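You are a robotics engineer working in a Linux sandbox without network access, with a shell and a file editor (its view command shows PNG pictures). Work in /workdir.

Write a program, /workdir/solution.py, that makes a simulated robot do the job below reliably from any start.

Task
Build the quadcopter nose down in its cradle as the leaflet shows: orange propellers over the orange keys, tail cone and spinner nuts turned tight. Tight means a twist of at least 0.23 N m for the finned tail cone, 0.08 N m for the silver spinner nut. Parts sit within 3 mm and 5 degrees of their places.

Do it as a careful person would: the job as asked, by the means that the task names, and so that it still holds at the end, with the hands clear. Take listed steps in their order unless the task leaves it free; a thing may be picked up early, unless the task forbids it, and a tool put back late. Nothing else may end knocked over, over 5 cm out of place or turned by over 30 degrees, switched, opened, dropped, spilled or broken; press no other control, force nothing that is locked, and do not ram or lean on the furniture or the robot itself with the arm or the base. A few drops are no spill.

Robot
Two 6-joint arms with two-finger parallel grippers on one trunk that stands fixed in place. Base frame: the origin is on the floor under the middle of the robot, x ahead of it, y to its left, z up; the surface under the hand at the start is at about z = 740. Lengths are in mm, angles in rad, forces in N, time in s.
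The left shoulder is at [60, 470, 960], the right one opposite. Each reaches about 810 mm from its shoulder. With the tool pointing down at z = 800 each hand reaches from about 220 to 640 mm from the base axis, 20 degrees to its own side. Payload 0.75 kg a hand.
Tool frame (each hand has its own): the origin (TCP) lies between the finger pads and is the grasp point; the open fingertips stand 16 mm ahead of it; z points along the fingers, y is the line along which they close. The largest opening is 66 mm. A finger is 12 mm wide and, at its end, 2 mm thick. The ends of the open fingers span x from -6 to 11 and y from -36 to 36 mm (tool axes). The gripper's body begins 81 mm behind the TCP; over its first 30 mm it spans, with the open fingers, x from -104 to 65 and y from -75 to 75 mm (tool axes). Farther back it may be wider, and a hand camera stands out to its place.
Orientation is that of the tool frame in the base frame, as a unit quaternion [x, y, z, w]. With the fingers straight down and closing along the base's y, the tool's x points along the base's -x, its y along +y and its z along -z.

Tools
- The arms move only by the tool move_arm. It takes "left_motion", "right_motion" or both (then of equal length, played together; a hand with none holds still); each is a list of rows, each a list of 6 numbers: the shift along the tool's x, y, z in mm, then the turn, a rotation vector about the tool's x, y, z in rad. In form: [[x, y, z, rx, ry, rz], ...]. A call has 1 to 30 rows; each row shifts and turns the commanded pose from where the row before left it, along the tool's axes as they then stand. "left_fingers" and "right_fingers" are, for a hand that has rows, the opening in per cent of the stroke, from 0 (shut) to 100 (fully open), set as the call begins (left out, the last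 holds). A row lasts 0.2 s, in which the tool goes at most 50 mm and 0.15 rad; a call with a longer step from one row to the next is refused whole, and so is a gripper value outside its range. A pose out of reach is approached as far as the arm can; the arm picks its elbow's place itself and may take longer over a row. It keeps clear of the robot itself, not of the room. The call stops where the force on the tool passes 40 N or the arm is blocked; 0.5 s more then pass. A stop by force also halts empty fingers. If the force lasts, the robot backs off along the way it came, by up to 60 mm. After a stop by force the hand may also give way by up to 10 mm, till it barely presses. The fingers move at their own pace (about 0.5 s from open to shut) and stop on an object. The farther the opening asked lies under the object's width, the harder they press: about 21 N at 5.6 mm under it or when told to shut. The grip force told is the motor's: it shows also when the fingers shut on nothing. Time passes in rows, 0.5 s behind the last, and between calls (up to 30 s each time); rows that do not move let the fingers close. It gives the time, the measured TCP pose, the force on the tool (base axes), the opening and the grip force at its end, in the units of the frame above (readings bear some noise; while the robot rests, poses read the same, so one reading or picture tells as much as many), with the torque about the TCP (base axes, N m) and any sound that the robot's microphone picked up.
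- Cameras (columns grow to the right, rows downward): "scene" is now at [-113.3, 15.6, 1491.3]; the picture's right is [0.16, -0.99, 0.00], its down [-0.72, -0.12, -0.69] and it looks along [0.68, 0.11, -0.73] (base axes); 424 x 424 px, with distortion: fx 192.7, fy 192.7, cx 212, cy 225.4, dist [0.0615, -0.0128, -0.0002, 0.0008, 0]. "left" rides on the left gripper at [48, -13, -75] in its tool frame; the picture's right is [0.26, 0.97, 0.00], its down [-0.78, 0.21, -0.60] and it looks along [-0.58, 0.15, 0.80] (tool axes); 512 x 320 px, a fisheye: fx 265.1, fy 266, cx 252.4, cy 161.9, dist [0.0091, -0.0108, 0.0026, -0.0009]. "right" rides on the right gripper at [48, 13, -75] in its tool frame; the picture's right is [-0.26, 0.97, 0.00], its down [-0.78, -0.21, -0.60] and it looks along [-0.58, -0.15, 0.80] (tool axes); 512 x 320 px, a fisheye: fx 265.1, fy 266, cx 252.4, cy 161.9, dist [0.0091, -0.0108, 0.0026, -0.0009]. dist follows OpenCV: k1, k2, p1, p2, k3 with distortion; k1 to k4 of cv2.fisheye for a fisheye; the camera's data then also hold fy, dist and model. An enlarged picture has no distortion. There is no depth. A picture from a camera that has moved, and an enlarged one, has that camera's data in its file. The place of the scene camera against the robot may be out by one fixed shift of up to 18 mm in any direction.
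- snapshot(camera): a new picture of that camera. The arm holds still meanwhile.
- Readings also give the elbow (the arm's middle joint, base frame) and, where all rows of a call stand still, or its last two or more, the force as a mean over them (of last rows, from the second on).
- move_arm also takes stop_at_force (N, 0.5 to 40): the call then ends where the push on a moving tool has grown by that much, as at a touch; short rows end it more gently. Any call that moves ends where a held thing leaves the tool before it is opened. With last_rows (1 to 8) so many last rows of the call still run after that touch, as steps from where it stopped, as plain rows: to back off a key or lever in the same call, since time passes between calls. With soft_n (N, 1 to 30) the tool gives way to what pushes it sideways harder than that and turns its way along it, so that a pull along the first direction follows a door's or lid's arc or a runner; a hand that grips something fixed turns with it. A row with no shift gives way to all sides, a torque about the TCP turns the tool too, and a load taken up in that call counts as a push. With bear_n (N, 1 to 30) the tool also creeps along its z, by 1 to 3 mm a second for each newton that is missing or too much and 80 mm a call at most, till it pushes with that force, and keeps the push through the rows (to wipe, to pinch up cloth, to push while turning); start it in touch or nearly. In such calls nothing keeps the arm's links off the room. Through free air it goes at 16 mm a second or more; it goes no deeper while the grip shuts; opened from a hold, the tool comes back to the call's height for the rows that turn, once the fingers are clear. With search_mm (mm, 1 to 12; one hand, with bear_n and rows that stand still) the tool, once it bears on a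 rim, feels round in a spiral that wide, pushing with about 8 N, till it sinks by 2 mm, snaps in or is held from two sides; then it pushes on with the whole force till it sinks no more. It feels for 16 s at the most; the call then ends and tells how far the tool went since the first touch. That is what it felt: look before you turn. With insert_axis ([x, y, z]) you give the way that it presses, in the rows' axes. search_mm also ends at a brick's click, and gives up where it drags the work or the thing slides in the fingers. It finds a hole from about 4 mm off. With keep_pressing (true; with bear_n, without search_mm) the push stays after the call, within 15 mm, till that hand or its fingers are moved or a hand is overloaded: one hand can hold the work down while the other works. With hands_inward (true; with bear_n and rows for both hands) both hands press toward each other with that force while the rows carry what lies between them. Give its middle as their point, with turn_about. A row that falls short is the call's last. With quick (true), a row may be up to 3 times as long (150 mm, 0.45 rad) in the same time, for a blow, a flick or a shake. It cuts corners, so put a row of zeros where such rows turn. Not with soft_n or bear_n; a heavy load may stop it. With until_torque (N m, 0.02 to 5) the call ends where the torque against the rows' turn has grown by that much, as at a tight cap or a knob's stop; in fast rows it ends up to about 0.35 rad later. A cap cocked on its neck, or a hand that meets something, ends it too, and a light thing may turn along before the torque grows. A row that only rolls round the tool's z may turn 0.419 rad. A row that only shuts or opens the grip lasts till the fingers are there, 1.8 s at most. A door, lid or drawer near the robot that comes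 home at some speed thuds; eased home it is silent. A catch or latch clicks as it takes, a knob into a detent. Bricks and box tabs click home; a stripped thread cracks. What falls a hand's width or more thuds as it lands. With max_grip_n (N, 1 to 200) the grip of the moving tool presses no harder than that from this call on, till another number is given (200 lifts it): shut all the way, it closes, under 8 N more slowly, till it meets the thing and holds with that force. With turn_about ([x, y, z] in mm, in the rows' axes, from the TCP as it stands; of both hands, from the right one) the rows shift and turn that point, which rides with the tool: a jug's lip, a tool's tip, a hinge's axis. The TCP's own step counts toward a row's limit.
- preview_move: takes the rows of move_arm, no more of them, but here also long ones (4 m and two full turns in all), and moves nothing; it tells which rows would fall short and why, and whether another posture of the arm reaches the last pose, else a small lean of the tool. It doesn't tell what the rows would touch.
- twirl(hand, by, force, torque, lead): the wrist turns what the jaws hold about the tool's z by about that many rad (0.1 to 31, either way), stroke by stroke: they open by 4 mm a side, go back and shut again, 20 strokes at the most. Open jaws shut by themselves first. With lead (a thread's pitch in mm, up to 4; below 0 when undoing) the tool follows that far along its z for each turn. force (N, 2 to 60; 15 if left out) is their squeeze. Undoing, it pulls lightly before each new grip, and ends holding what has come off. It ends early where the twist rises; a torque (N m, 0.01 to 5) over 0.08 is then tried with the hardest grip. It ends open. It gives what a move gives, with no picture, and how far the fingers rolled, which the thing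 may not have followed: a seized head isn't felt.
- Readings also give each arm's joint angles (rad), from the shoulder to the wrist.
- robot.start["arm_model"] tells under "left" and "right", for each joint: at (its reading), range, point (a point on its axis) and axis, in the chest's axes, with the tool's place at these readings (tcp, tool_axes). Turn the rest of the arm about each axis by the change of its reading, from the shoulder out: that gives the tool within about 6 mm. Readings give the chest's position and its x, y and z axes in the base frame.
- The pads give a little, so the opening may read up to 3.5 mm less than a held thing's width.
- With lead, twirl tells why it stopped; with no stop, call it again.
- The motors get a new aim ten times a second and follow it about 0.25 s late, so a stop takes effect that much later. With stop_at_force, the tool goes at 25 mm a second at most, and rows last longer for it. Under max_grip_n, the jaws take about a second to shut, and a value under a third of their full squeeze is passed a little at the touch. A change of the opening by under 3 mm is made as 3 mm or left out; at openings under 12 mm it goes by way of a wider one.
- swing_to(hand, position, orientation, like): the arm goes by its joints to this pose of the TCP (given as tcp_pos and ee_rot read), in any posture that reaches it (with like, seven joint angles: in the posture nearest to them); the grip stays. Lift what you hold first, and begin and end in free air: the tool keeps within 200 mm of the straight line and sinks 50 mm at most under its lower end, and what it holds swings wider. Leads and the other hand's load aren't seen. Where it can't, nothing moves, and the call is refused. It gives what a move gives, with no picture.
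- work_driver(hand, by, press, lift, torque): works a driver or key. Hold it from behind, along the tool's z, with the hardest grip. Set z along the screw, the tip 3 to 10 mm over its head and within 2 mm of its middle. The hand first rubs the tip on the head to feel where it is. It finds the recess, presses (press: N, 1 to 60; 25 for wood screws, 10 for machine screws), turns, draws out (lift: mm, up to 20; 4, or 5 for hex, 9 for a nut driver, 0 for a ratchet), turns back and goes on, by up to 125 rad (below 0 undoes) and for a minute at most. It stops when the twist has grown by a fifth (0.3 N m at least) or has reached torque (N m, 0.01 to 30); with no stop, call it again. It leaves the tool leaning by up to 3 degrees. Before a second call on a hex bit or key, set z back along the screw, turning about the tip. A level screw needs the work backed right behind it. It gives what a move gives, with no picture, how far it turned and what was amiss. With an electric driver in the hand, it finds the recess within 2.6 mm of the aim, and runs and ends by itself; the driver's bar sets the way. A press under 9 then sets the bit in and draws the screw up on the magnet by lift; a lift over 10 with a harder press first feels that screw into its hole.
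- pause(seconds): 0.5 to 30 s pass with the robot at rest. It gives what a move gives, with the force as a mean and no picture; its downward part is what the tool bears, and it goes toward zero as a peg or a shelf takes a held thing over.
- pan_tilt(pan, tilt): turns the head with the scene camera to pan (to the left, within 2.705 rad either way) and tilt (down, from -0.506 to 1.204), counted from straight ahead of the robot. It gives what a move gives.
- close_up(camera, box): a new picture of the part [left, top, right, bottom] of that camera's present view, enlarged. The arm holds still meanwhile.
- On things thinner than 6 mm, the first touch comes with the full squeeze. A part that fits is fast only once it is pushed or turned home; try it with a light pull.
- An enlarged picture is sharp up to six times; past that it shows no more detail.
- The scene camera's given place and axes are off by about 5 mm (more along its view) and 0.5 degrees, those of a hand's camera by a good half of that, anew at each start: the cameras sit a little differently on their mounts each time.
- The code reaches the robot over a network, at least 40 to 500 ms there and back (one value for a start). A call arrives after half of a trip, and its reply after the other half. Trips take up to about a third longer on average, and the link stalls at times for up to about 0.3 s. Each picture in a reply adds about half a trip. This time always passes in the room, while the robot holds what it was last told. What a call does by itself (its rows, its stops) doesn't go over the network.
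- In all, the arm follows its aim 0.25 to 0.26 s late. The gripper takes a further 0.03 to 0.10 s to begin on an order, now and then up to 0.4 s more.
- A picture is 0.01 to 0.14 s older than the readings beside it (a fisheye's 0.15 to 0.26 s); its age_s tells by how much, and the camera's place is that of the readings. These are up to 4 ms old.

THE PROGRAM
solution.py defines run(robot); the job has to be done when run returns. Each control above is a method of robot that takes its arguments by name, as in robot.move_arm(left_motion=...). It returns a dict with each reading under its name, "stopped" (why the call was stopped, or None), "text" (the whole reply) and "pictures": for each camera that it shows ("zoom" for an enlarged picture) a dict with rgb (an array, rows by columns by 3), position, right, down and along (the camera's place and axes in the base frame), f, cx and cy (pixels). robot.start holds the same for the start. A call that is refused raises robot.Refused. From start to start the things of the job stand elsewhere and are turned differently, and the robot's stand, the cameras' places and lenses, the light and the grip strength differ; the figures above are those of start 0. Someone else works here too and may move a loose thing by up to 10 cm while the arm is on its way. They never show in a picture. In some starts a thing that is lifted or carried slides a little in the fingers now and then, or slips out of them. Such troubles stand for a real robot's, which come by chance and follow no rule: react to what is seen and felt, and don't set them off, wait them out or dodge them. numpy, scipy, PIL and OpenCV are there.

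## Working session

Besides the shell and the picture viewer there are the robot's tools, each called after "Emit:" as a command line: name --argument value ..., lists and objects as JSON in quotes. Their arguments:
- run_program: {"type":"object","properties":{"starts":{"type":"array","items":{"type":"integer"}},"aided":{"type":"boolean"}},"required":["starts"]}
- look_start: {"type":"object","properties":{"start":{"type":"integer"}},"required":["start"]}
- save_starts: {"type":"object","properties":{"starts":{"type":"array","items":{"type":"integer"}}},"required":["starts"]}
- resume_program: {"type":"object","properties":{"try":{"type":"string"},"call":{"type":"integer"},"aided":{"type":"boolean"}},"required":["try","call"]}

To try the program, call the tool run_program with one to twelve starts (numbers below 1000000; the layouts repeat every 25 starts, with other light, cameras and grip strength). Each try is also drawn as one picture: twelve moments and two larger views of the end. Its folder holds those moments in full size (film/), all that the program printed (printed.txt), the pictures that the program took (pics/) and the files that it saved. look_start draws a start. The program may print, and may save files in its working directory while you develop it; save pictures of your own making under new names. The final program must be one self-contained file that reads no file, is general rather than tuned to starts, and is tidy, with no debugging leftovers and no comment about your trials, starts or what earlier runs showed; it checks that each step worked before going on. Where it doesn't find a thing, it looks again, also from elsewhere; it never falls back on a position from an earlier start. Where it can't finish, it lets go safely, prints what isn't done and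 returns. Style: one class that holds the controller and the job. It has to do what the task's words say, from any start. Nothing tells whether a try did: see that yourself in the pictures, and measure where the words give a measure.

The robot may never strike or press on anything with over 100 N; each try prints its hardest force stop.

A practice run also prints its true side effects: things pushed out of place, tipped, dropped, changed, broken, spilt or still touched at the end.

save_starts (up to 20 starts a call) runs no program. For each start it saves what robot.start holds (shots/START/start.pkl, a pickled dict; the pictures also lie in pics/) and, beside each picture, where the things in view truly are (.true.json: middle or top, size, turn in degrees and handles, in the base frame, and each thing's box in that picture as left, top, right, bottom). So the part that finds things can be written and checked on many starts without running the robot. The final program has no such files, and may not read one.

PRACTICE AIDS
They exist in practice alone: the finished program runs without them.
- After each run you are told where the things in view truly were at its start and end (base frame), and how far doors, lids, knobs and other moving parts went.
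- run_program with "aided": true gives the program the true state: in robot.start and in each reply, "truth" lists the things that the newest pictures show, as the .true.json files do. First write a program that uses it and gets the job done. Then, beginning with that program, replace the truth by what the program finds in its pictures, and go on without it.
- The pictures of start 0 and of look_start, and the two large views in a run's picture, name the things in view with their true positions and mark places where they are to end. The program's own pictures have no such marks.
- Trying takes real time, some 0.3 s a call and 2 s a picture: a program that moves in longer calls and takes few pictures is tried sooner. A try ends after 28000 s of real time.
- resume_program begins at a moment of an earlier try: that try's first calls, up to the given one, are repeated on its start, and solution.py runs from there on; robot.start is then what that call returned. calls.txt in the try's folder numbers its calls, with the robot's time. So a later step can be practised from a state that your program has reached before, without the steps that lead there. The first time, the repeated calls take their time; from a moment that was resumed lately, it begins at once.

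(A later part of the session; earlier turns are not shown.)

```bash
cd /workdir; cat src/_head* src/a_geometry* src/b_shapes*
```

```text
import functools
import itertools
from types import SimpleNamespace

import cv2
import numpy as np
from scipy.sparse.csgraph import dijkstra
from scipy.spatial import ConvexHull
from scipy.spatial.distance import cdist
from scipy.spatial.transform import Rotation

COLOURS = (None, "dark", "black", "cream", "steel", "orange", "white", "green", "blue", "gold", "tray")
# ---------------------------------------------------------------- poses

X, Y, Z = np.eye(3)


def about(axis, angle):
    """The rotation matrix, or matrices, about the axis numbered 0, 1 or 2."""
    R = np.zeros(np.shape(angle) + (3, 3))
    i, j = (axis + 1) % 3, (axis + 2) % 3
    R[..., axis, axis] = 1
    R[..., i, i] = R[..., j, j] = np.cos(angle)
    R[..., j, i] = np.sin(angle)
    R[..., i, j] = -R[..., j, i]
    return R


rx, ry, rz = (functools.partial(about, axis) for axis in range(3))


def pose(R=np.eye(3), p=(0, 0, 0)):
    T = np.zeros(np.broadcast_shapes(np.shape(R)[:-2], np.shape(p)[:-1]) + (4, 4))
    T[..., :3, :3], T[..., :3, 3], T[..., 3, 3] = R, p, 1
    return T


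def shift(x, y, z):
    return pose(p=(x, y, z))


def inv(T):
    R = T[..., :3, :3].swapaxes(-1, -2)
    return pose(R, -(R @ T[..., :3, 3:])[..., 0])


def apply(T, points):
    points = np.asarray(points, float)
    return points @ T[..., :3, :3].swapaxes(-1, -2) + (T[..., :3, 3] if points.ndim == 1 else T[..., None, :3, 3])


def unit(v):
    v = np.asarray(v, float)
    return v / np.maximum(np.linalg.norm(v, axis=-1, keepdims=True), 1e-12)


def wrap(a, period=2 * np.pi):
    return (a + period / 2) % period - period / 2


def skew(v):
    return np.array([[0, -v[2], v[1]], [v[2], 0, -v[0]], [-v[1], v[0], 0]])


def rexp(v):
    return cv2.Rodrigues(np.array(v, float))[0]


def rlog(R):
    v = np.array([R[2, 1] - R[1, 2], R[0, 2] - R[2, 0], R[1, 0] - R[0, 1]]) / 2
    s, c = np.sqrt(v @ v), (np.trace(R) - 1) / 2
    if c < -0.99:
        return Rotation.from_matrix(R).as_rotvec()
    return v * (np.arctan2(s, c) / s) if s > 1e-9 else v


def step(v):
    """The pose of a shift v[:3] and a rotation vector v[3:]."""
    return pose(rexp(v[3:]), v[:3])


def gap(A, B):
    """The step that leads from pose A to pose B, in A's axes."""
    D = inv(A) @ B
    return np.r_[D[:3, 3], rlog(D[:3, :3])]


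def stride(v):
    """The length of a step in mm, or what its turn counts for in a row."""
    return max(np.linalg.norm(v[:3]), 330 * np.linalg.norm(v[3:]))


def adjoint(T):
    """Takes a small step in T's axes to the same step in the axes that T is given in."""
    R = T[:3, :3]
    A = np.zeros((6, 6))
    A[:3, :3] = A[3:, 3:] = R
    A[:3, 3:] = skew(T[:3, 3]) @ R
    return A


def aim(p, z, x_hint):
    """The pose at p with its z along z and its x as near to x_hint as may be."""
    z = unit(z)
    x = unit(np.asarray(x_hint, float) - z * np.dot(x_hint, z))
    return pose(np.c_[x, skew(z) @ x, z], p)


def eased(rows):
    """The shares of a way of so many full rows that are done after each row, with a gentle start and end."""
    k = np.arange(int(rows + 2.5))
    speeds = np.minimum(np.minimum(k + 0.7, k[::-1] + 0.5), 2)
    return np.cumsum(speeds) / speeds.sum()


def spread(mm, degrees):
    """The covariance of a pose from its standard deviations (one or three of each)."""
    return np.diag(np.r_[np.broadcast_to(mm, 3), np.radians(np.broadcast_to(degrees, 3))] ** 2)


# ---------------------------------------------------------------- the arms

HANDS = ("left", "right")
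SIDE = {"left": -1, "right": 1}
OTHER = {"left": "right", "right": "left"}
UPPER_ARM, FOREARM, WRIST_TO_TCP = np.array([60.0, 0, 300]), 300.0, 199.75
LOWEST = np.array([-1.3, -1.2, 0.32, -2.9, 0.2, -2.93])     # joint limits, with the wrist always bent one way
HIGHEST = np.array([2.0, 1.19, 2.95, 2.9, 2.1, 2.93])
STROKE = 66.0


def shoulder(hand):
    return np.array([60.0, -470.0 * SIDE[hand], 960.0])


def chain(hand, q):
    """The tool's pose, and a point on each joint's axis with its direction, for joint angles (..., 6)."""
    q, s = np.moveaxis(np.asarray(q, float), -1, 0), SIDE[hand]
    R1 = rz(s * q[0])
    R3 = R1 @ ry(q[1] + q[2] - np.pi / 2)
    R4 = R3 @ rx(s * q[3])
    R6 = R4 @ ry(q[4]) @ rx(s * q[5])
    elbow = shoulder(hand) + R1 @ ry(q[1]) @ UPPER_ARM
    wrist = elbow + R3[..., 0] * FOREARM
    base = shoulder(hand) + 0 * elbow
    return (pose(R6 @ ry(np.pi / 2), wrist + R6[..., 0] * WRIST_TO_TCP),
            np.stack([base, base, elbow, wrist, wrist, wrist], -2),
            np.stack([s * R1[..., 2], R1[..., 1], R1[..., 1], s * R3[..., 0], R4[..., 1], s * R6[..., 0]], -2))


def forward(hand, q):
    return chain(hand, q)[0]


def jacobian(hand, q, point):
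    """How a point that rides with the tool shifts, and how the tool turns, with each joint (base axes)."""
    _, points, axes = chain(hand, q)
    return np.r_[np.cross(axes, point - points).T, axes.T]


def inverse(hand, T):
    """The joint angles for tool poses (..., 4, 4). Out of reach, the elbow's angle is below its limit."""
    s, upper = SIDE[hand], np.linalg.norm(UPPER_ARM)
    w = T[..., :3, 3] - T[..., :3, 2] * WRIST_TO_TCP - shoulder(hand)
    d = np.linalg.norm(w, axis=-1)
    pan, rise = np.arctan2(w[..., 1], w[..., 0]), np.arcsin(w[..., 2] / d)
    lean = np.arctan2(UPPER_ARM[2], UPPER_ARM[0]) - rise \
        - np.arccos(np.clip((upper ** 2 + d ** 2 - FOREARM ** 2) / (2 * upper * d), -1, 1))
    dip = np.arccos(np.clip((FOREARM ** 2 + d ** 2 - upper ** 2) / (2 * FOREARM * d), -1, 1)) - rise
    M = (rz(pan) @ ry(dip)).swapaxes(-1, -2) @ T[..., :3, :3] @ ry(-np.pi / 2)
    return np.stack([s * pan, lean, dip + np.pi / 2 - lean, s * np.arctan2(M[..., 1, 0], -M[..., 2, 0]),
                     np.arccos(np.clip(M[..., 0, 0], -1, 1)), s * np.arctan2(M[..., 0, 1], M[..., 0, 2])], -1)


def weight_torques(hand, q):
    """The torque of the arm's own weight on each joint, in N m."""
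    T, points, axes = chain(hand, q)
    base, elbow, wrist = points[..., 1, :], points[..., 2, :], points[..., 3, :]
    masses = ((0.8, 0.35 * base + 0.65 * elbow, 1), (0.75, 0.45 * elbow + 0.55 * wrist, 2),
              (0.85, apply(T, (-8, 0, -123)), 5))
    return sum((np.cross(p[..., None, :] - points, -Z) * axes).sum(-1) * kg * 9.81e-3 * (np.arange(6) <= last)
               for kg, p, last in masses)
# ---------------------------------------------------------------- shapes, made of convex solids and drawn lines

def box(x, y, z):
    """The corners of a box; each side is (from, to), or a half width."""
    sides = [(-s, s) if np.isscalar(s) else s for s in (x, y, z)]
    return np.array(list(itertools.product(*sides)), float)


def circle(r, z, n=32, phase=0.0):
    a = phase + np.arange(n) * 2 * np.pi / n
    return np.c_[r * np.cos(a), r * np.sin(a), np.full(n, float(z))]


def lathe(profile, n=32, at=(0, 0, 0)):
    return np.vstack([circle(r, z, n) for r, z in profile]) + at


def turned(points, angle):
    return np.asarray(points, float) @ rz(angle).T


def mirrored(points, *axes):
    """The points with their mirror images in the axes of these numbers."""
    points = np.asarray(points, float)
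    for axis in axes:
        points = np.vstack([points, points * (1 - 2 * np.eye(3)[axis])])
    return points


def solid(points, colour, crease=35, drawn=True):
    """The convex hull of the points. Edges that bend by over `crease` degrees show from any side."""
    return SimpleNamespace(points=np.asarray(points, float), colour=colour, crease=crease, drawn=drawn)


def outline(points, normal, colour=None, closed=True):
    """A line on a surface that faces `normal`. If closed, it runs anticlockwise round a patch of that colour."""
    return SimpleNamespace(points=np.asarray(points, float), normal=np.asarray(normal, float), colour=colour,
                           closed=closed)


def patch(corner, side, other_side, colour):
    """The outline of a parallelogram that faces along side x other_side."""
    a, b = np.asarray(side, float), np.asarray(other_side, float)
    return outline(np.array([0 * a, a, a + b, b]) + corner, unit(np.cross(a, b)), colour)


def round_about(items, count):
    """Solids or lines, repeated evenly round the z axis."""
    return [SimpleNamespace(**{key: turned(value, 2 * np.pi * k / count) if key in ("points", "normal") else value
                               for key, value in vars(item).items()}) for k in range(count) for item in items]


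def make_shape(solids, lines=(), pitch=1.0):
    """Samples the edges of the solids and the lines every `pitch` mm."""
    hulls, edges, count = [], [], 0
    for k, s in enumerate(solids):
        hull = ConvexHull(s.points)
        planes = hull.equations[np.unique(hull.equations.round(4) + 0.0, axis=0, return_index=True)[1]]
        middle = (s.points.min(0) + s.points.max(0)) / 2
        hulls.append(SimpleNamespace(normals=planes[:, :3], offsets=planes[:, 3], middle=middle, points=s.points,
                                     faces=hull.simplices, colour=s.colour, low=s.points.min(0), high=s.points.max(0),
                                     radius=np.linalg.norm(s.points - middle, axis=1).max()))
        for f, c in itertools.product(range(len(hull.simplices) * s.drawn), range(3)):
            g = hull.neighbors[f, c]
            n1, n2 = hull.equations[f, :3], hull.equations[g, :3]
            if f < g and n1 @ n2 < 1 - 1e-6:
                i, j = hull.simplices[f, c - 1], hull.simplices[f, c - 2]
                edges.append((count + i, count + j, k, n1 @ n2 < np.cos(np.radians(s.crease)),
                              COLOURS.index(s.colour), *n1, *n2))
        count += len(s.points)
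    for line in lines:
        n = len(line.points)
        for i in range(n if line.closed else n - 1):
            edges.append((count + i, count + (i + 1) % n, -1, True, COLOURS.index(line.colour),
                          *line.normal, *line.normal))
        count += n
    corners = np.vstack([s.points for s in (*solids, *lines)])
    edges = np.array(edges, float).reshape(-1, 11)
    ends = edges[:, :2].astype(int)
    length = np.linalg.norm(corners[ends[:, 1]] - corners[ends[:, 0]], axis=1)
    n = np.maximum(1, np.round(length / pitch)).astype(int)
    e = np.repeat(np.arange(len(n)), n)
    share = (np.arange(len(e)) - (np.cumsum(n) - n)[e] + 0.5) / n[e]
    a, b = corners[ends[e, 0]], corners[ends[e, 1]]
    points = a + (b - a) * share[:, None]
    keep = np.ones(len(e), bool)
    for k, hull in enumerate(hulls):
        near = np.flatnonzero((np.linalg.norm(points - hull.middle, axis=1) < hull.radius + 0.1)
                              & (edges[e, 2] != k) & (edges[e, 2] >= 0))
        keep[near[(points[near] @ hull.normals.T + hull.offsets).max(1) < 0.02]] = False
    e = e[keep]
    middle = (corners.min(0) + corners.max(0)) / 2
    return SimpleNamespace(hulls=hulls, corners=corners, middle=middle,
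                           radius=np.linalg.norm(corners - middle, axis=1).max(),
                           points=points[keep], tangents=unit(b - a)[keep], lengths=(length / n)[e],
                           ends=ends[e], share=share[keep], flat=edges[e, 2] < 0, sharp=edges[e, 3] > 0,
                           colours=edges[e, 4].astype(int), n1=edges[e, 5:8], n2=edges[e, 8:11])


def hidden(points, eye, shape, margin):
    """Which of the points the shape, grown by `margin`, hides from the eye (all in the shape's axes)."""
    out = np.zeros(len(points), bool)
    rays = eye - points
    length2 = (rays ** 2).sum(1)

    def passing(middle, radius):
        t = np.clip(((middle - points) * rays).sum(1) / length2, 0, 1)
        return ((points + rays * t[:, None] - middle) ** 2).sum(1) < (radius + abs(margin)) ** 2

    if not passing(shape.middle, shape.radius).any():
        return out
    for hull in shape.hulls:
        i = np.flatnonzero(passing(hull.middle, hull.radius) & ~out)
        if len(i):
            a = points[i] @ hull.normals.T + hull.offsets - margin
            slope = rays[i] @ hull.normals.T
            t = -a / np.where(np.abs(slope) < 1e-9, 1e-9, slope)
            enter = np.where(slope <= -1e-9, t, 0).max(1).clip(0)
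            out[i] = enter < np.where(slope > -1e-9, t, 1).min(1).clip(max=1)
    return out


def landmarks(shape):
    """About 150 points spread over the shape's edges."""
    if not hasattr(shape, "landmarks"):
        points = shape.points[np.unique(np.floor(shape.points * 9 / shape.radius) @ (1, 1e2, 1e4), return_index=True)[1]]
        shape.landmarks = points[np.random.default_rng(0).permutation(len(points))[:150]]
    return shape.landmarks


CELL = 12.0


def skin(shape):
    """Points all over the shape's solids, in clusters (clusters, members, 3) that begin with their middlemost."""
    if not hasattr(shape, "skin"):
        pitch, points = 2.5 if shape.radius < 190 else 6.0, [hull.points for hull in shape.hulls]
        for corners in itertools.chain(*(hull.points[hull.faces] for hull in shape.hulls)):
            a, b, c = np.roll(corners, -np.linalg.norm(np.roll(corners, 1, 0) - np.roll(corners, 2, 0), axis=1).argmin(), 0)
            s, t = (np.linspace(0, 1, 2 + int(np.linalg.norm(v) / pitch * 1.5)) for v in (b - a, c - b))
            points.append((a + s[:, None, None] * (b - a + t[:, None] * (c - b))).reshape(-1, 3))
        points = np.vstack(points)
        points = points[np.unique(np.floor(points / pitch) @ (1, 1e3, 1e6), return_index=True)[1]]
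        points = points[distances(shape, points, 0.1) > -0.5]
        cells = np.unique(np.floor(points / CELL) @ (1, 1e3, 1e6), return_inverse=True)[1]
        clusters = np.split(points[np.argsort(cells)], np.cumsum(np.bincount(cells))[:-1])
        shape.skin = np.array([np.vstack([c[np.linalg.norm(c - c.mean(0), axis=1).argmin()],
                                          c[np.linspace(0, len(c) - 1, 29).round().astype(int)]]) for c in clusters],
                              np.float32)
    return shape.skin


def distances(shape, points, reach):
    """A lower bound of how far the points lie outside the shape (below 0: inside), up to `reach`."""
    out = np.full(len(points), float(reach))
    x, y, z = np.ascontiguousarray(points.T)
    for hull in shape.hulls:
        low, high = hull.low - reach, hull.high + reach
        i = np.flatnonzero((x > low[0]) & (x < high[0]) & (y > low[1]) & (y < high[1]) & (z > low[2]) & (z < high[2]))
        for part in np.array_split(i, 1 + len(i) // 4000) if len(i) else ():
            p = points[part]
            to_box = np.linalg.norm(np.maximum(hull.low - p, p - hull.high).clip(0), axis=1)
            d = (hull.normals @ p.T + hull.offsets[:, None]).max(0)
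            out[part] = np.minimum(out[part], np.where(d > 0, np.maximum(d, to_box), d))
    return out


def gather(bodies):
    """The skins of all the (shape, pose)."""
    return np.concatenate([apply(T.astype(np.float32), skin(shape).reshape(-1, 3)).reshape(skin(shape).shape)
                           for shape, T in bodies]).astype(np.float32)


def room(shape, poses, obstacles, enough):
    """How far the shape stays from the obstacles' skins at each of the poses, up to `enough`."""
    out = np.full(len(poses), float(enough))
    back, middles = inv(poses).astype(np.float32), apply(poses, shape.middle)
    reach = shape.radius + enough + CELL
    around = np.flatnonzero(((obstacles[:, 0] > middles.min(0, initial=1e4) - reach)
                             & (obstacles[:, 0] < middles.max(0, initial=-1e4) + reach)).all(1))
    for first in range(0, len(poses) if len(around) else 0, 128):
        i, c = np.nonzero(cdist(middles[first:first + 128], obstacles[around, 0]) < reach)
        i, c = i + first, around[c]
        d = distances(shape, np.einsum("nij,nj->ni", back[i, :3, :3], obstacles[c, 0]) + back[i, :3, 3], enough + CELL)
        np.minimum.at(out, i, d)
        near = (d < out[i] + 0.75 * CELL) & (out[i] > 0)
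        i, c = i[near], c[near]
        points = obstacles[c] @ back[i, :3, :3].swapaxes(1, 2) + back[i, None, :3, 3]
        np.minimum.at(out, i, distances(shape, points.reshape(-1, 3), enough).reshape(points.shape[:2]).min(1))
    return out
```

```bash
cd /workdir; cat src/c_parts* src/c_zkinds*
```

```text
# ---------------------------------------------------------------- what things look like, z up as they stand in the craft

TABLE = 740.0
TRAY = np.array([145.0, 120.0, 6.0])      # half its length and width, and its height
EVERY_WAY = np.arange(24) * np.pi / 12


def cradle_model(plate=64.61, thick=7.52, top=110.06, bottom=69.81, outer=37.11, inner=28.69, mouth=30.62,
                 throat=107.24, post_x=25.72, post_y=21.6, post=4.2, pad=15.93, pad_top=11.4, mark_in=41.79,
                 mark_out=56.17, mark=8.24, screw_at=57.1, screw=4.23):
    """The slots for the keys lie along x."""
    angles = np.linspace(0.111, np.pi - 0.111, 9)
    section = [(inner, 0, bottom), (outer, 0, bottom), (outer, 0, top), (mouth, 0, top), (inner, 0, throat)]
    ring = [solid(np.vstack([turned(section, a), turned(section, b)]), "cream") for a, b in zip(angles, angles[1:])]
    posts = [solid(lathe([(post, thick), (post, bottom)], 16, (post_x, s * post_y, 0)), "steel") for s in (1, -1)]
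    solids = [solid(box(plate, plate, (0, thick)), "steel"), solid(lathe([(pad, thick), (pad, pad_top)]), "black")]
    marks = [outline([(mark_in, -mark, thick), (mark_out, 0, thick), (mark_in, mark, thick)], Z, "orange")]
    screws = [outline(circle(screw, thick + 0.3, 16) + (screw_at, screw_at, 0), Z, "black")]
    return solids + round_about(ring + posts, 2), round_about(marks, 2) + round_about(screws, 4)


def fuselage_model(r0=28.01, r1=28.08, r2=27.65, r3=25.93, r4=22.37, r5=17.33, r6=6.4, key=33.13, key_thick=3.07,
                   key_top=-50.16, key_high=-62.02, key_low=-99.14, key_foot=-101.76, slot=3.37, slot_foot=-49.92,
                   bay=15.53, head=6.84, head_in=18.25, head_out=22.91, window=4.62, window_top=-11.57,
                   window_foot=-24.42, lens=6.51):
    """From the middle of the tail's face; the keys lie along x."""
    profile = [(r0, 0), (r1, -112), (r2, -126), (r3, -140), (r4, -153), (r5, -164), (r6, -172)]
    fin = [(26, key_thick, key_top), (key, key_thick, key_high), (key, key_thick, key_low), (26, key_thick, key_foot)]
    wall = np.sqrt(r0 ** 2 - slot ** 2)
    tee = [(wall, slot), (head_out, slot), (head_out, head), (head_in, head)]
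    lines = [patch((wall, -slot, slot_foot), 2 * slot * Y, -slot_foot * Z, "black"),
             outline([(x, y, 0) for x, y in tee] + [(x, -y, 0) for x, y in tee[::-1]], Z, "black", closed=False),
             patch(turned((r0, -window, window_foot), np.pi / 4), turned(2 * window * Y, np.pi / 4),
                   (window_top - window_foot) * Z, "black")]
    return ([solid(lathe(profile, 48), "dark")] + round_about([solid(mirrored(fin, 1), "orange")], 2),
            round_about(lines, 4) + [patch((-bay, -bay, 0), 2 * bay * X, 2 * bay * Y, None),
                                     outline(circle(lens, -172, 16)[::-1], -Z)])


def wing_model(back=-86.6, head_out=-82.56, neck_out=-76.37, head=6.46, neck=3.04, foot=-50.41, bevel=4.7, inset=2.22,
               neck_foot=-49.67, neck_inset=1.35, root_top=-1.78, root_thick=5.8, root_foot=-47.55, tip_top=-1.92,
               tip_thick=3.9, tip_foot=-23.83, edge=0.25, fat1=0.8, fat2=1.0, fat3=0.73, fat4=0.29, pod0=13.83,
               pod1=13.33, pod2=10.63, pod3=6.72, pod_top=-1.7, pod_tip=-37.77, can=14.42, can_foot=-0.24,
               can_top=15.47, boss=5.56, boss_top=17.33, shaft=2.51, shaft_top=32.02):
    """From the motor's axis at the height of the root's top; x points away from the fuselage."""
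    tee = np.vstack([box((back, head_out), head, (foot + bevel, 0)),
                     box((back + inset / 2, head_out - inset / 2), head - inset, (foot, foot))])
    stem = np.vstack([box((head_out, neck_out), neck, (foot + bevel, 0)),
                      box((head_out, neck_out), neck - neck_inset, (neck_foot, neck_foot))])
    blade = [(x, thick * fat, top + chord * (bottom - top))
             for x, thick, top, bottom in ((neck_out, root_thick, root_top, root_foot), (-8, tip_thick, tip_top, tip_foot))
             for chord, fat in ((0, edge), (0.35, fat1), (0.68, fat2), (0.88, fat3), (0.975, fat4), (1, 0.1))]
    pod = [(pod0, pod_top), (pod1, pod_tip + 21), (pod2, pod_tip + 10), (pod3, pod_tip + 3), (2, pod_tip)]
    return [solid(tee, "dark"), solid(stem, "dark"), solid(mirrored(blade, 1), "dark", 60), solid(lathe(pod), "dark", 45),
            solid(lathe([(can, can_foot), (can, can_top)]), "black"),
            solid(lathe([(boss, can_top), (boss, boss_top)], 16), "steel"),
            solid(lathe([(shaft, boss_top), (shaft, shaft_top - 0.6), (shaft - 0.6, shaft_top)], 16), "steel", 50)], []


def pack_model(side=15.18, top=61.32, bevel=2.3, label=11.16, print_side=12.63, print_foot=8.13, print_top=48.12):
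    body = np.vstack([box(side, side - bevel, (bevel, top - bevel)), box(side - bevel, side, (bevel, top - bevel)),
                      box(side - bevel, side - bevel, (0, top))])
    sides = [patch((side, -print_side, print_foot), 2 * print_side * Y, (print_top - print_foot) * Z, "black")]
    return ([solid(body, "green", 60)],
            [patch((-label, -label, top), 2 * label * X, 2 * label * Y, "white")] + round_about(sides, 4))


def controller_model(plug=14.46, disc_foot=8.26, disc=23.07, disc_top=10.54, board=13.79, low_board=15.69,
                     board_foot=23.22, board_top=24.65, bolt_at=11.27, bolt=2.18, bolt_top=25.46, chip=6.37):
    bolts = [solid(lathe([(bolt, disc_top), (bolt, bolt_top)], 12, (bolt_at, bolt_at, 0)), "gold")]
    return ([solid(box(plug, plug, (0, disc_foot)), "black"),
             solid(lathe([(disc, disc_foot), (disc, disc_top)], 48), "blue"),
             solid(box(board, board, (low_board, low_board + 1.2)), "blue"),
             solid(box(board - 2, board - 2, (low_board, board_foot)), None, drawn=False),
             solid(box(board, board, (board_foot, board_top)), "blue")] + round_about(bolts, 4),
            [outline(circle(chip, board_top + 1.0, 4), Z, "black")])


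def cone_model(r0=27.75, r1=27.83, r2=25.78, r3=20.17, r4=11.03, top=54.99, fin=1.54, root_foot=27.65, root_top=49.62,
               span=43.65, tip_foot=50.06, tip_top=69.68, knee=33.1, knee_top=69.77):
    blade = [(23, fin, root_foot), (span, fin, tip_foot), (span, fin, tip_top), (knee, fin, knee_top), (12, fin, root_top)]
    return ([solid(lathe([(r0, 0), (r1, 12), (r2, 26), (r3, 42), (r4, top)], 48), "dark")]
            + round_about([solid(mirrored(blade, 1), "dark")], 4), [])


def propeller_model(colour, hand, hub=6.85, top=6.16, bore=2.87, level=3.02, tip=38.1, half0=2.39, half1=4.34,
                    half2=6.59, half3=6.44, half4=5.33, half5=3.83, half6=1.44, rise0=1.4, rise1=1.88, rise2=2.36,
                    rise3=1.95, rise4=1.22, rise5=0.68, rise6=0.12, root_thick=0.91, tip_thick=0.38, sweep0=0.01,
                    sweep1=0.25, sweep2=0.12, sweep3=-0.07, sweep4=-0.44, sweep5=-0.83, sweep6=-1.16):
    edge = np.c_[(6, 11, 17, 23.5, 30, 35, tip), (half0, half1, half2, half3, half4, half5, half6),
                 (rise0, rise1, rise2, rise3, rise4, rise5, rise6), (sweep0, sweep1, sweep2, sweep3, sweep4, sweep5, sweep6)]
    sections = [[(r, hand * (sweep + half * np.cos(a)), level + rise * (np.cos(a) + sweep / half) + thick * np.sin(a))
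                 for a in EVERY_WAY[::3]]
                for (r, half, rise, sweep), thick in zip(edge, np.linspace(root_thick, tip_thick, len(edge)))]
    blade = [solid(a + b, colour, 150) for a, b in zip(sections, sections[1:])]
    return [solid(lathe([(hub, 0), (hub, top)], 24), colour)] + round_about(blade, 2), [outline(circle(bore, top, 16), Z)]


def nut_model(grip=8.03, grip_top=9.16, r1=7.58, r2=7.3, r3=5.39, r4=2.34, top=18.0):
    return [solid(lathe([(grip, 0), (grip, grip_top)]), "steel"),
            solid(lathe([(r1, grip_top), (r2, 11.5), (r3, 14.7), (r4, 17), (0.6, top)]), "steel", 50)], []


def tray_model():
    return [solid(box(*TRAY[:2], (0, TRAY[2])), "tray")], []


def post_model():
    """From the top of the post on which a propeller waits."""
    return [solid(lathe([(4.5, -12), (4.5, 0)], 12), "tray"), solid(lathe([(2.5, 0), (2.5, 6)], 12), "steel")], []


def rack_model(top=0.51, pitch=72.45, fin_in=24.18, fin_out=51.99, slot=9.54, fin=9.57, fin_top=22.89,
               block_at=-37.63, block=6.81, block_top=13.27):
    unit_parts = [box((slot, fin), (fin_in, fin_out), (top, fin_top)), box((-fin, -slot), (fin_in, fin_out), (top, fin_top)),
                  box(block, (block_at - block, block_at + block), (top, block_top))]
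    return [solid(box(145, 85, (0, top)), "tray")] + [solid(part + X * pitch * k, "tray") for part in unit_parts
                                                      for k in (-1.5, -0.5, 0.5, 1.5)], []


def leaflet_model(half=209.52, lean=69.57, foot=6.0, first=99.7):
    """From the middle of its lower edge; it leans back along x."""
    def across(z):
        return [(lean * z / 266, y, z) for y in (half, -half)]

    board = np.array(across(0) + across(266))
    return ([solid(np.vstack([board, board + 6 * X]), "white"), solid(box((6, 190), half, (0, foot)), None, drawn=False)],
            [outline(across(first), -X, closed=False)])


def finger_model():
    """The finger on the tool's +y side, with the gripper shut."""
    waist = box((-28, 32), (6.6, 25.5), (-52, -52))
    return [solid(np.vstack([box((-1.8, 8), (0, 2.1), (16, 16)), box((-18, 22), (5.1, 21), (-36, -36)), waist]), "black"),
            solid(np.vstack([waist, box((-24, 28), (9, 30), (-78, -78))]), "black", drawn=False)], []


def palm_model(side):
    """The gripper without its fingers: rail, body, camera with its strut, and the bracket on the other side."""
    lens = box(9, 9, (-19, -1)) @ (rz(side * 1.83) @ rx(side * -0.64)).T + (48, 13 * side, -75)
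    blocks = [box((-20, 24), 52, (-106, -76)), box((-24, 28), 76, (-110, -81)), box((-44, 24), 26, (-150, -106)),
              box(30, 36, (-215, -150)), lens, box((20, 52), (13 * side - 4, 13 * side + 4), (-96, -84)),
              np.vstack([box((-44, -44), 23, (-146, -112)), box((-106, -70), 23, (-142, -102))])]
    return [solid(block, "black", drawn=False) for block in blocks], []


def stand_model():
    """The robot's own deck, with the feet of its arms."""
    feet = [lathe([(105, 834), (75, 930)], 8, (*shoulder(hand)[:2], 0)) for hand in HANDS]
    return [solid(block, "black", drawn=False)
            for block in (box((20, 195), 620, (830, 835)), box((193, 195), 620, (TABLE, 835)), *feet)], []


def link_model(length, radius):
    return [solid(lathe([(radius, -radius), (radius, length)], 8), "black", drawn=False)], []


@functools.cache
def shape_of(model, *details):
    return make_shape(*model(*details))


@functools.cache
def fingers_shape(opening):
    fingers = finger_model()[0]
    return make_shape([solid((s.points + Y * opening / 2) * (1, side, 1), s.colour, drawn=s.drawn)
                       for s in fingers for side in (1, -1)])
# ---------------------------------------------------------------- how the parts are held and where they go

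PAD_X, FINGERTIP = 3.1, 16.0      # the middle of the fingertips in the tool's axes
SPARE = 12.0      # by how much the fingers open wider than the part
LOOSE = 1.5      # the cost of a grasp that will do to carry a part, but not to fit it


def pinches(point, headings, width, depth, cost=0.0):
    """Grasps that close level, along each heading, on a point `depth` behind the fingertips, from all round."""
    turns = rz(np.asarray(headings, float) - np.pi / 2)[:, None] @ ry(EVERY_WAY)
    return [(T, width, cost, depth) for T in (pose(turns, point) @ shift(-PAD_X, 0, depth - FINGERTIP)).reshape(-1, 4, 4)]


def twists(height, depth):
    """Grasps for turning a part about its axis, from above or aslant, with the share of their arcs that counts."""
    return [(pose(ry(np.pi + tilt) @ rz(roll), (0, 0, height)) @ shift(-PAD_X, 0, depth - FINGERTIP),
             (1 - 0.3 * abs(tilt)) * (0.7 if roll else 1))
            for tilt in np.radians([0, 10, 20, 30, 36, *range(42, 73, 3)]) for tilt in {tilt, -tilt}
            for roll in ((0, 0.09, -0.09) if abs(tilt) > 0.7 else (0,))]


def kind(model, turns=1, grasps=(), **more):
    """`turns` is the part's symmetry; the grasps are those of one sector."""
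    return SimpleNamespace(model=model, turns=pose(rz(np.arange(turns) * 2 * np.pi / turns)), grasps=grasps, **more)


def play(point, mm, degrees):
    """The covariance of a pose that is loose about a point."""
    A = adjoint(pose(p=point))
    return A @ spread(mm, degrees) @ A.T


# weight: its centre; rests: which of its directions may point down on the table, the first being the one to put it
# down in; lead: the point that enters first; stroke: how far above its seat that is; drop: how far above it the part
# is let go; spins: how many ways round it fits; pitch: of its thread
KINDS = {
    "cradle": kind((cradle_model,), 2, rests=[-Z], play=spread(0, 0)),
    "fuselage": kind((fuselage_model,), 2, [g for z in (-16, -32, -70, -108) for g in pinches((0, 0, z), EVERY_WAY[:12], 56, 12)],
                     weight=(0, 0, -80), rests=[Z], lead=(0, 0, -101), stroke=28, drop=2, hover=85, spins=2,
                     play=play((0, 0, -85), (0.2, 0.2, 0.4), 0.7)),
    "wing": kind((wing_model,), 1, pinches((0, 0, 7), EVERY_WAY, 28.8, 8, LOOSE) + pinches((0, 0, -8), EVERY_WAY, 27.6, 8, LOOSE)
                 + [g for x in (-62, -48, -34) for g in pinches((x, 0, -18), EVERY_WAY[6::12], 9, 3)],
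                 weight=(-20, 0, -5), rests=[(0.15, 0, -0.989), (-0.092, 0.996, 0), (-0.092, -0.996, 0)],
                 lead=(-84.5, 0, -50.2), stroke=50.2, drop=0, hover=20, spins=1, play=play((-84, 0, -25), 0.4, (0.6, 0.6, 2))),
    "pack": kind((pack_model,), 4, [g for z in (12, 31, 49, 56) for g in pinches((0, 0, z), [0], 30.4, 5)],
                 weight=(0, 0, 30), rests=[-Z, X, Z], lead=(0, 0, 0), stroke=70, drop=25, hover=20, spins=4),
    "controller": kind((controller_model,), 4, pinches((0, 0, 20), [0], 27.6, 4) + pinches((0, 0, 9.5), EVERY_WAY[:6], 46, 3, LOOSE),
                       weight=(0, 0, 10), rests=[-Z, Z], lead=(0, 0, 0), stroke=8.3, drop=0, hover=20, spins=4),
    "cone": kind((cone_model,), 4, pinches((0, 0, 14), EVERY_WAY[:6], 55.5, 7), weight=(0, 0, 25), rests=[-Z, (1, 1, -0.12)],
                 lead=(0, 0, 0), stroke=17.5, drop=3, hover=20, spins=24, width=55.5, twists=twists(14, 7)),
    **{colour + " propeller": kind((propeller_model, colour, hand), 2, pinches((0, 0, 3.4), [np.pi / 2], 13.7, 3)
                                   + pinches((0, 0, 6), [np.pi / 2], 13.7, 3, 1.2), weight=(0, 0, 3), rests=[-Z, Z],
                                   lead=(0, 0, 0), stroke=14.3, drop=5, hover=20, spins=24)
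       for colour, hand in (("orange", 1), ("white", -1))},
    "nut": kind((nut_model,), 24, pinches((0, 0, 6), [0], 16, 3) + pinches((0, 0, 8), [0], 16, 3, 0.5), weight=(0, 0, 7),
                rests=[-Z, X], lead=(0, 0, 0), stroke=7.1, drop=4.8, hover=20, spins=24, width=16, twists=twists(7.5, 3), pitch=0.8),
    "tray": kind((tray_model,), 2, rests=[-Z]),
    "rack": kind((rack_model,), rests=[-Z]),
    "leaflet": kind((leaflet_model,), rests=[-Z]),
    "post": kind((post_model,))}


def resting(name, down):
    """The pose of a part that rests on z = 0 with that direction down, and its middle over the origin."""
    shape, R = shape_of(*KINDS[name].model), aim(0, -np.asarray(down), (1, 0.001, 0.001))[:3, :3].T
    return pose(R, np.r_[-R[:2] @ shape.middle, -(shape.corners @ R[2]).min()])


@functools.cache
def grasps_of(name):
    """All grasps of a part that leave it room between the fingers, as arrays (turns, grasps of a sector)."""
    part = KINDS[name]
    poses, widths, costs, depths = map(np.array, zip(*part.grasps))
    body, fits = gather([(shape_of(*part.model), np.eye(4))]), np.ones(len(poses), bool)
    for width in np.unique(widths):
        i = widths == width
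        fits[i] = ((room(fingers_shape(round(width + 3)), poses[i], body, 1) > 0.4)
                   & (np.minimum(*(room(shape_of(palm_model, side), poses[i], body, 5) for side in (1, -1))) > 4))
        for back in (0, 12, 24, 40):
            fits[i] &= room(fingers_shape(round(min(width + SPARE, STROKE))), poses[i] @ shift(0, 0, -back), body, 3) > 2
    return SimpleNamespace(poses=part.turns[:, None] @ poses[fits], widths=widths[fits], costs=costs[fits], depths=depths[fits])
```

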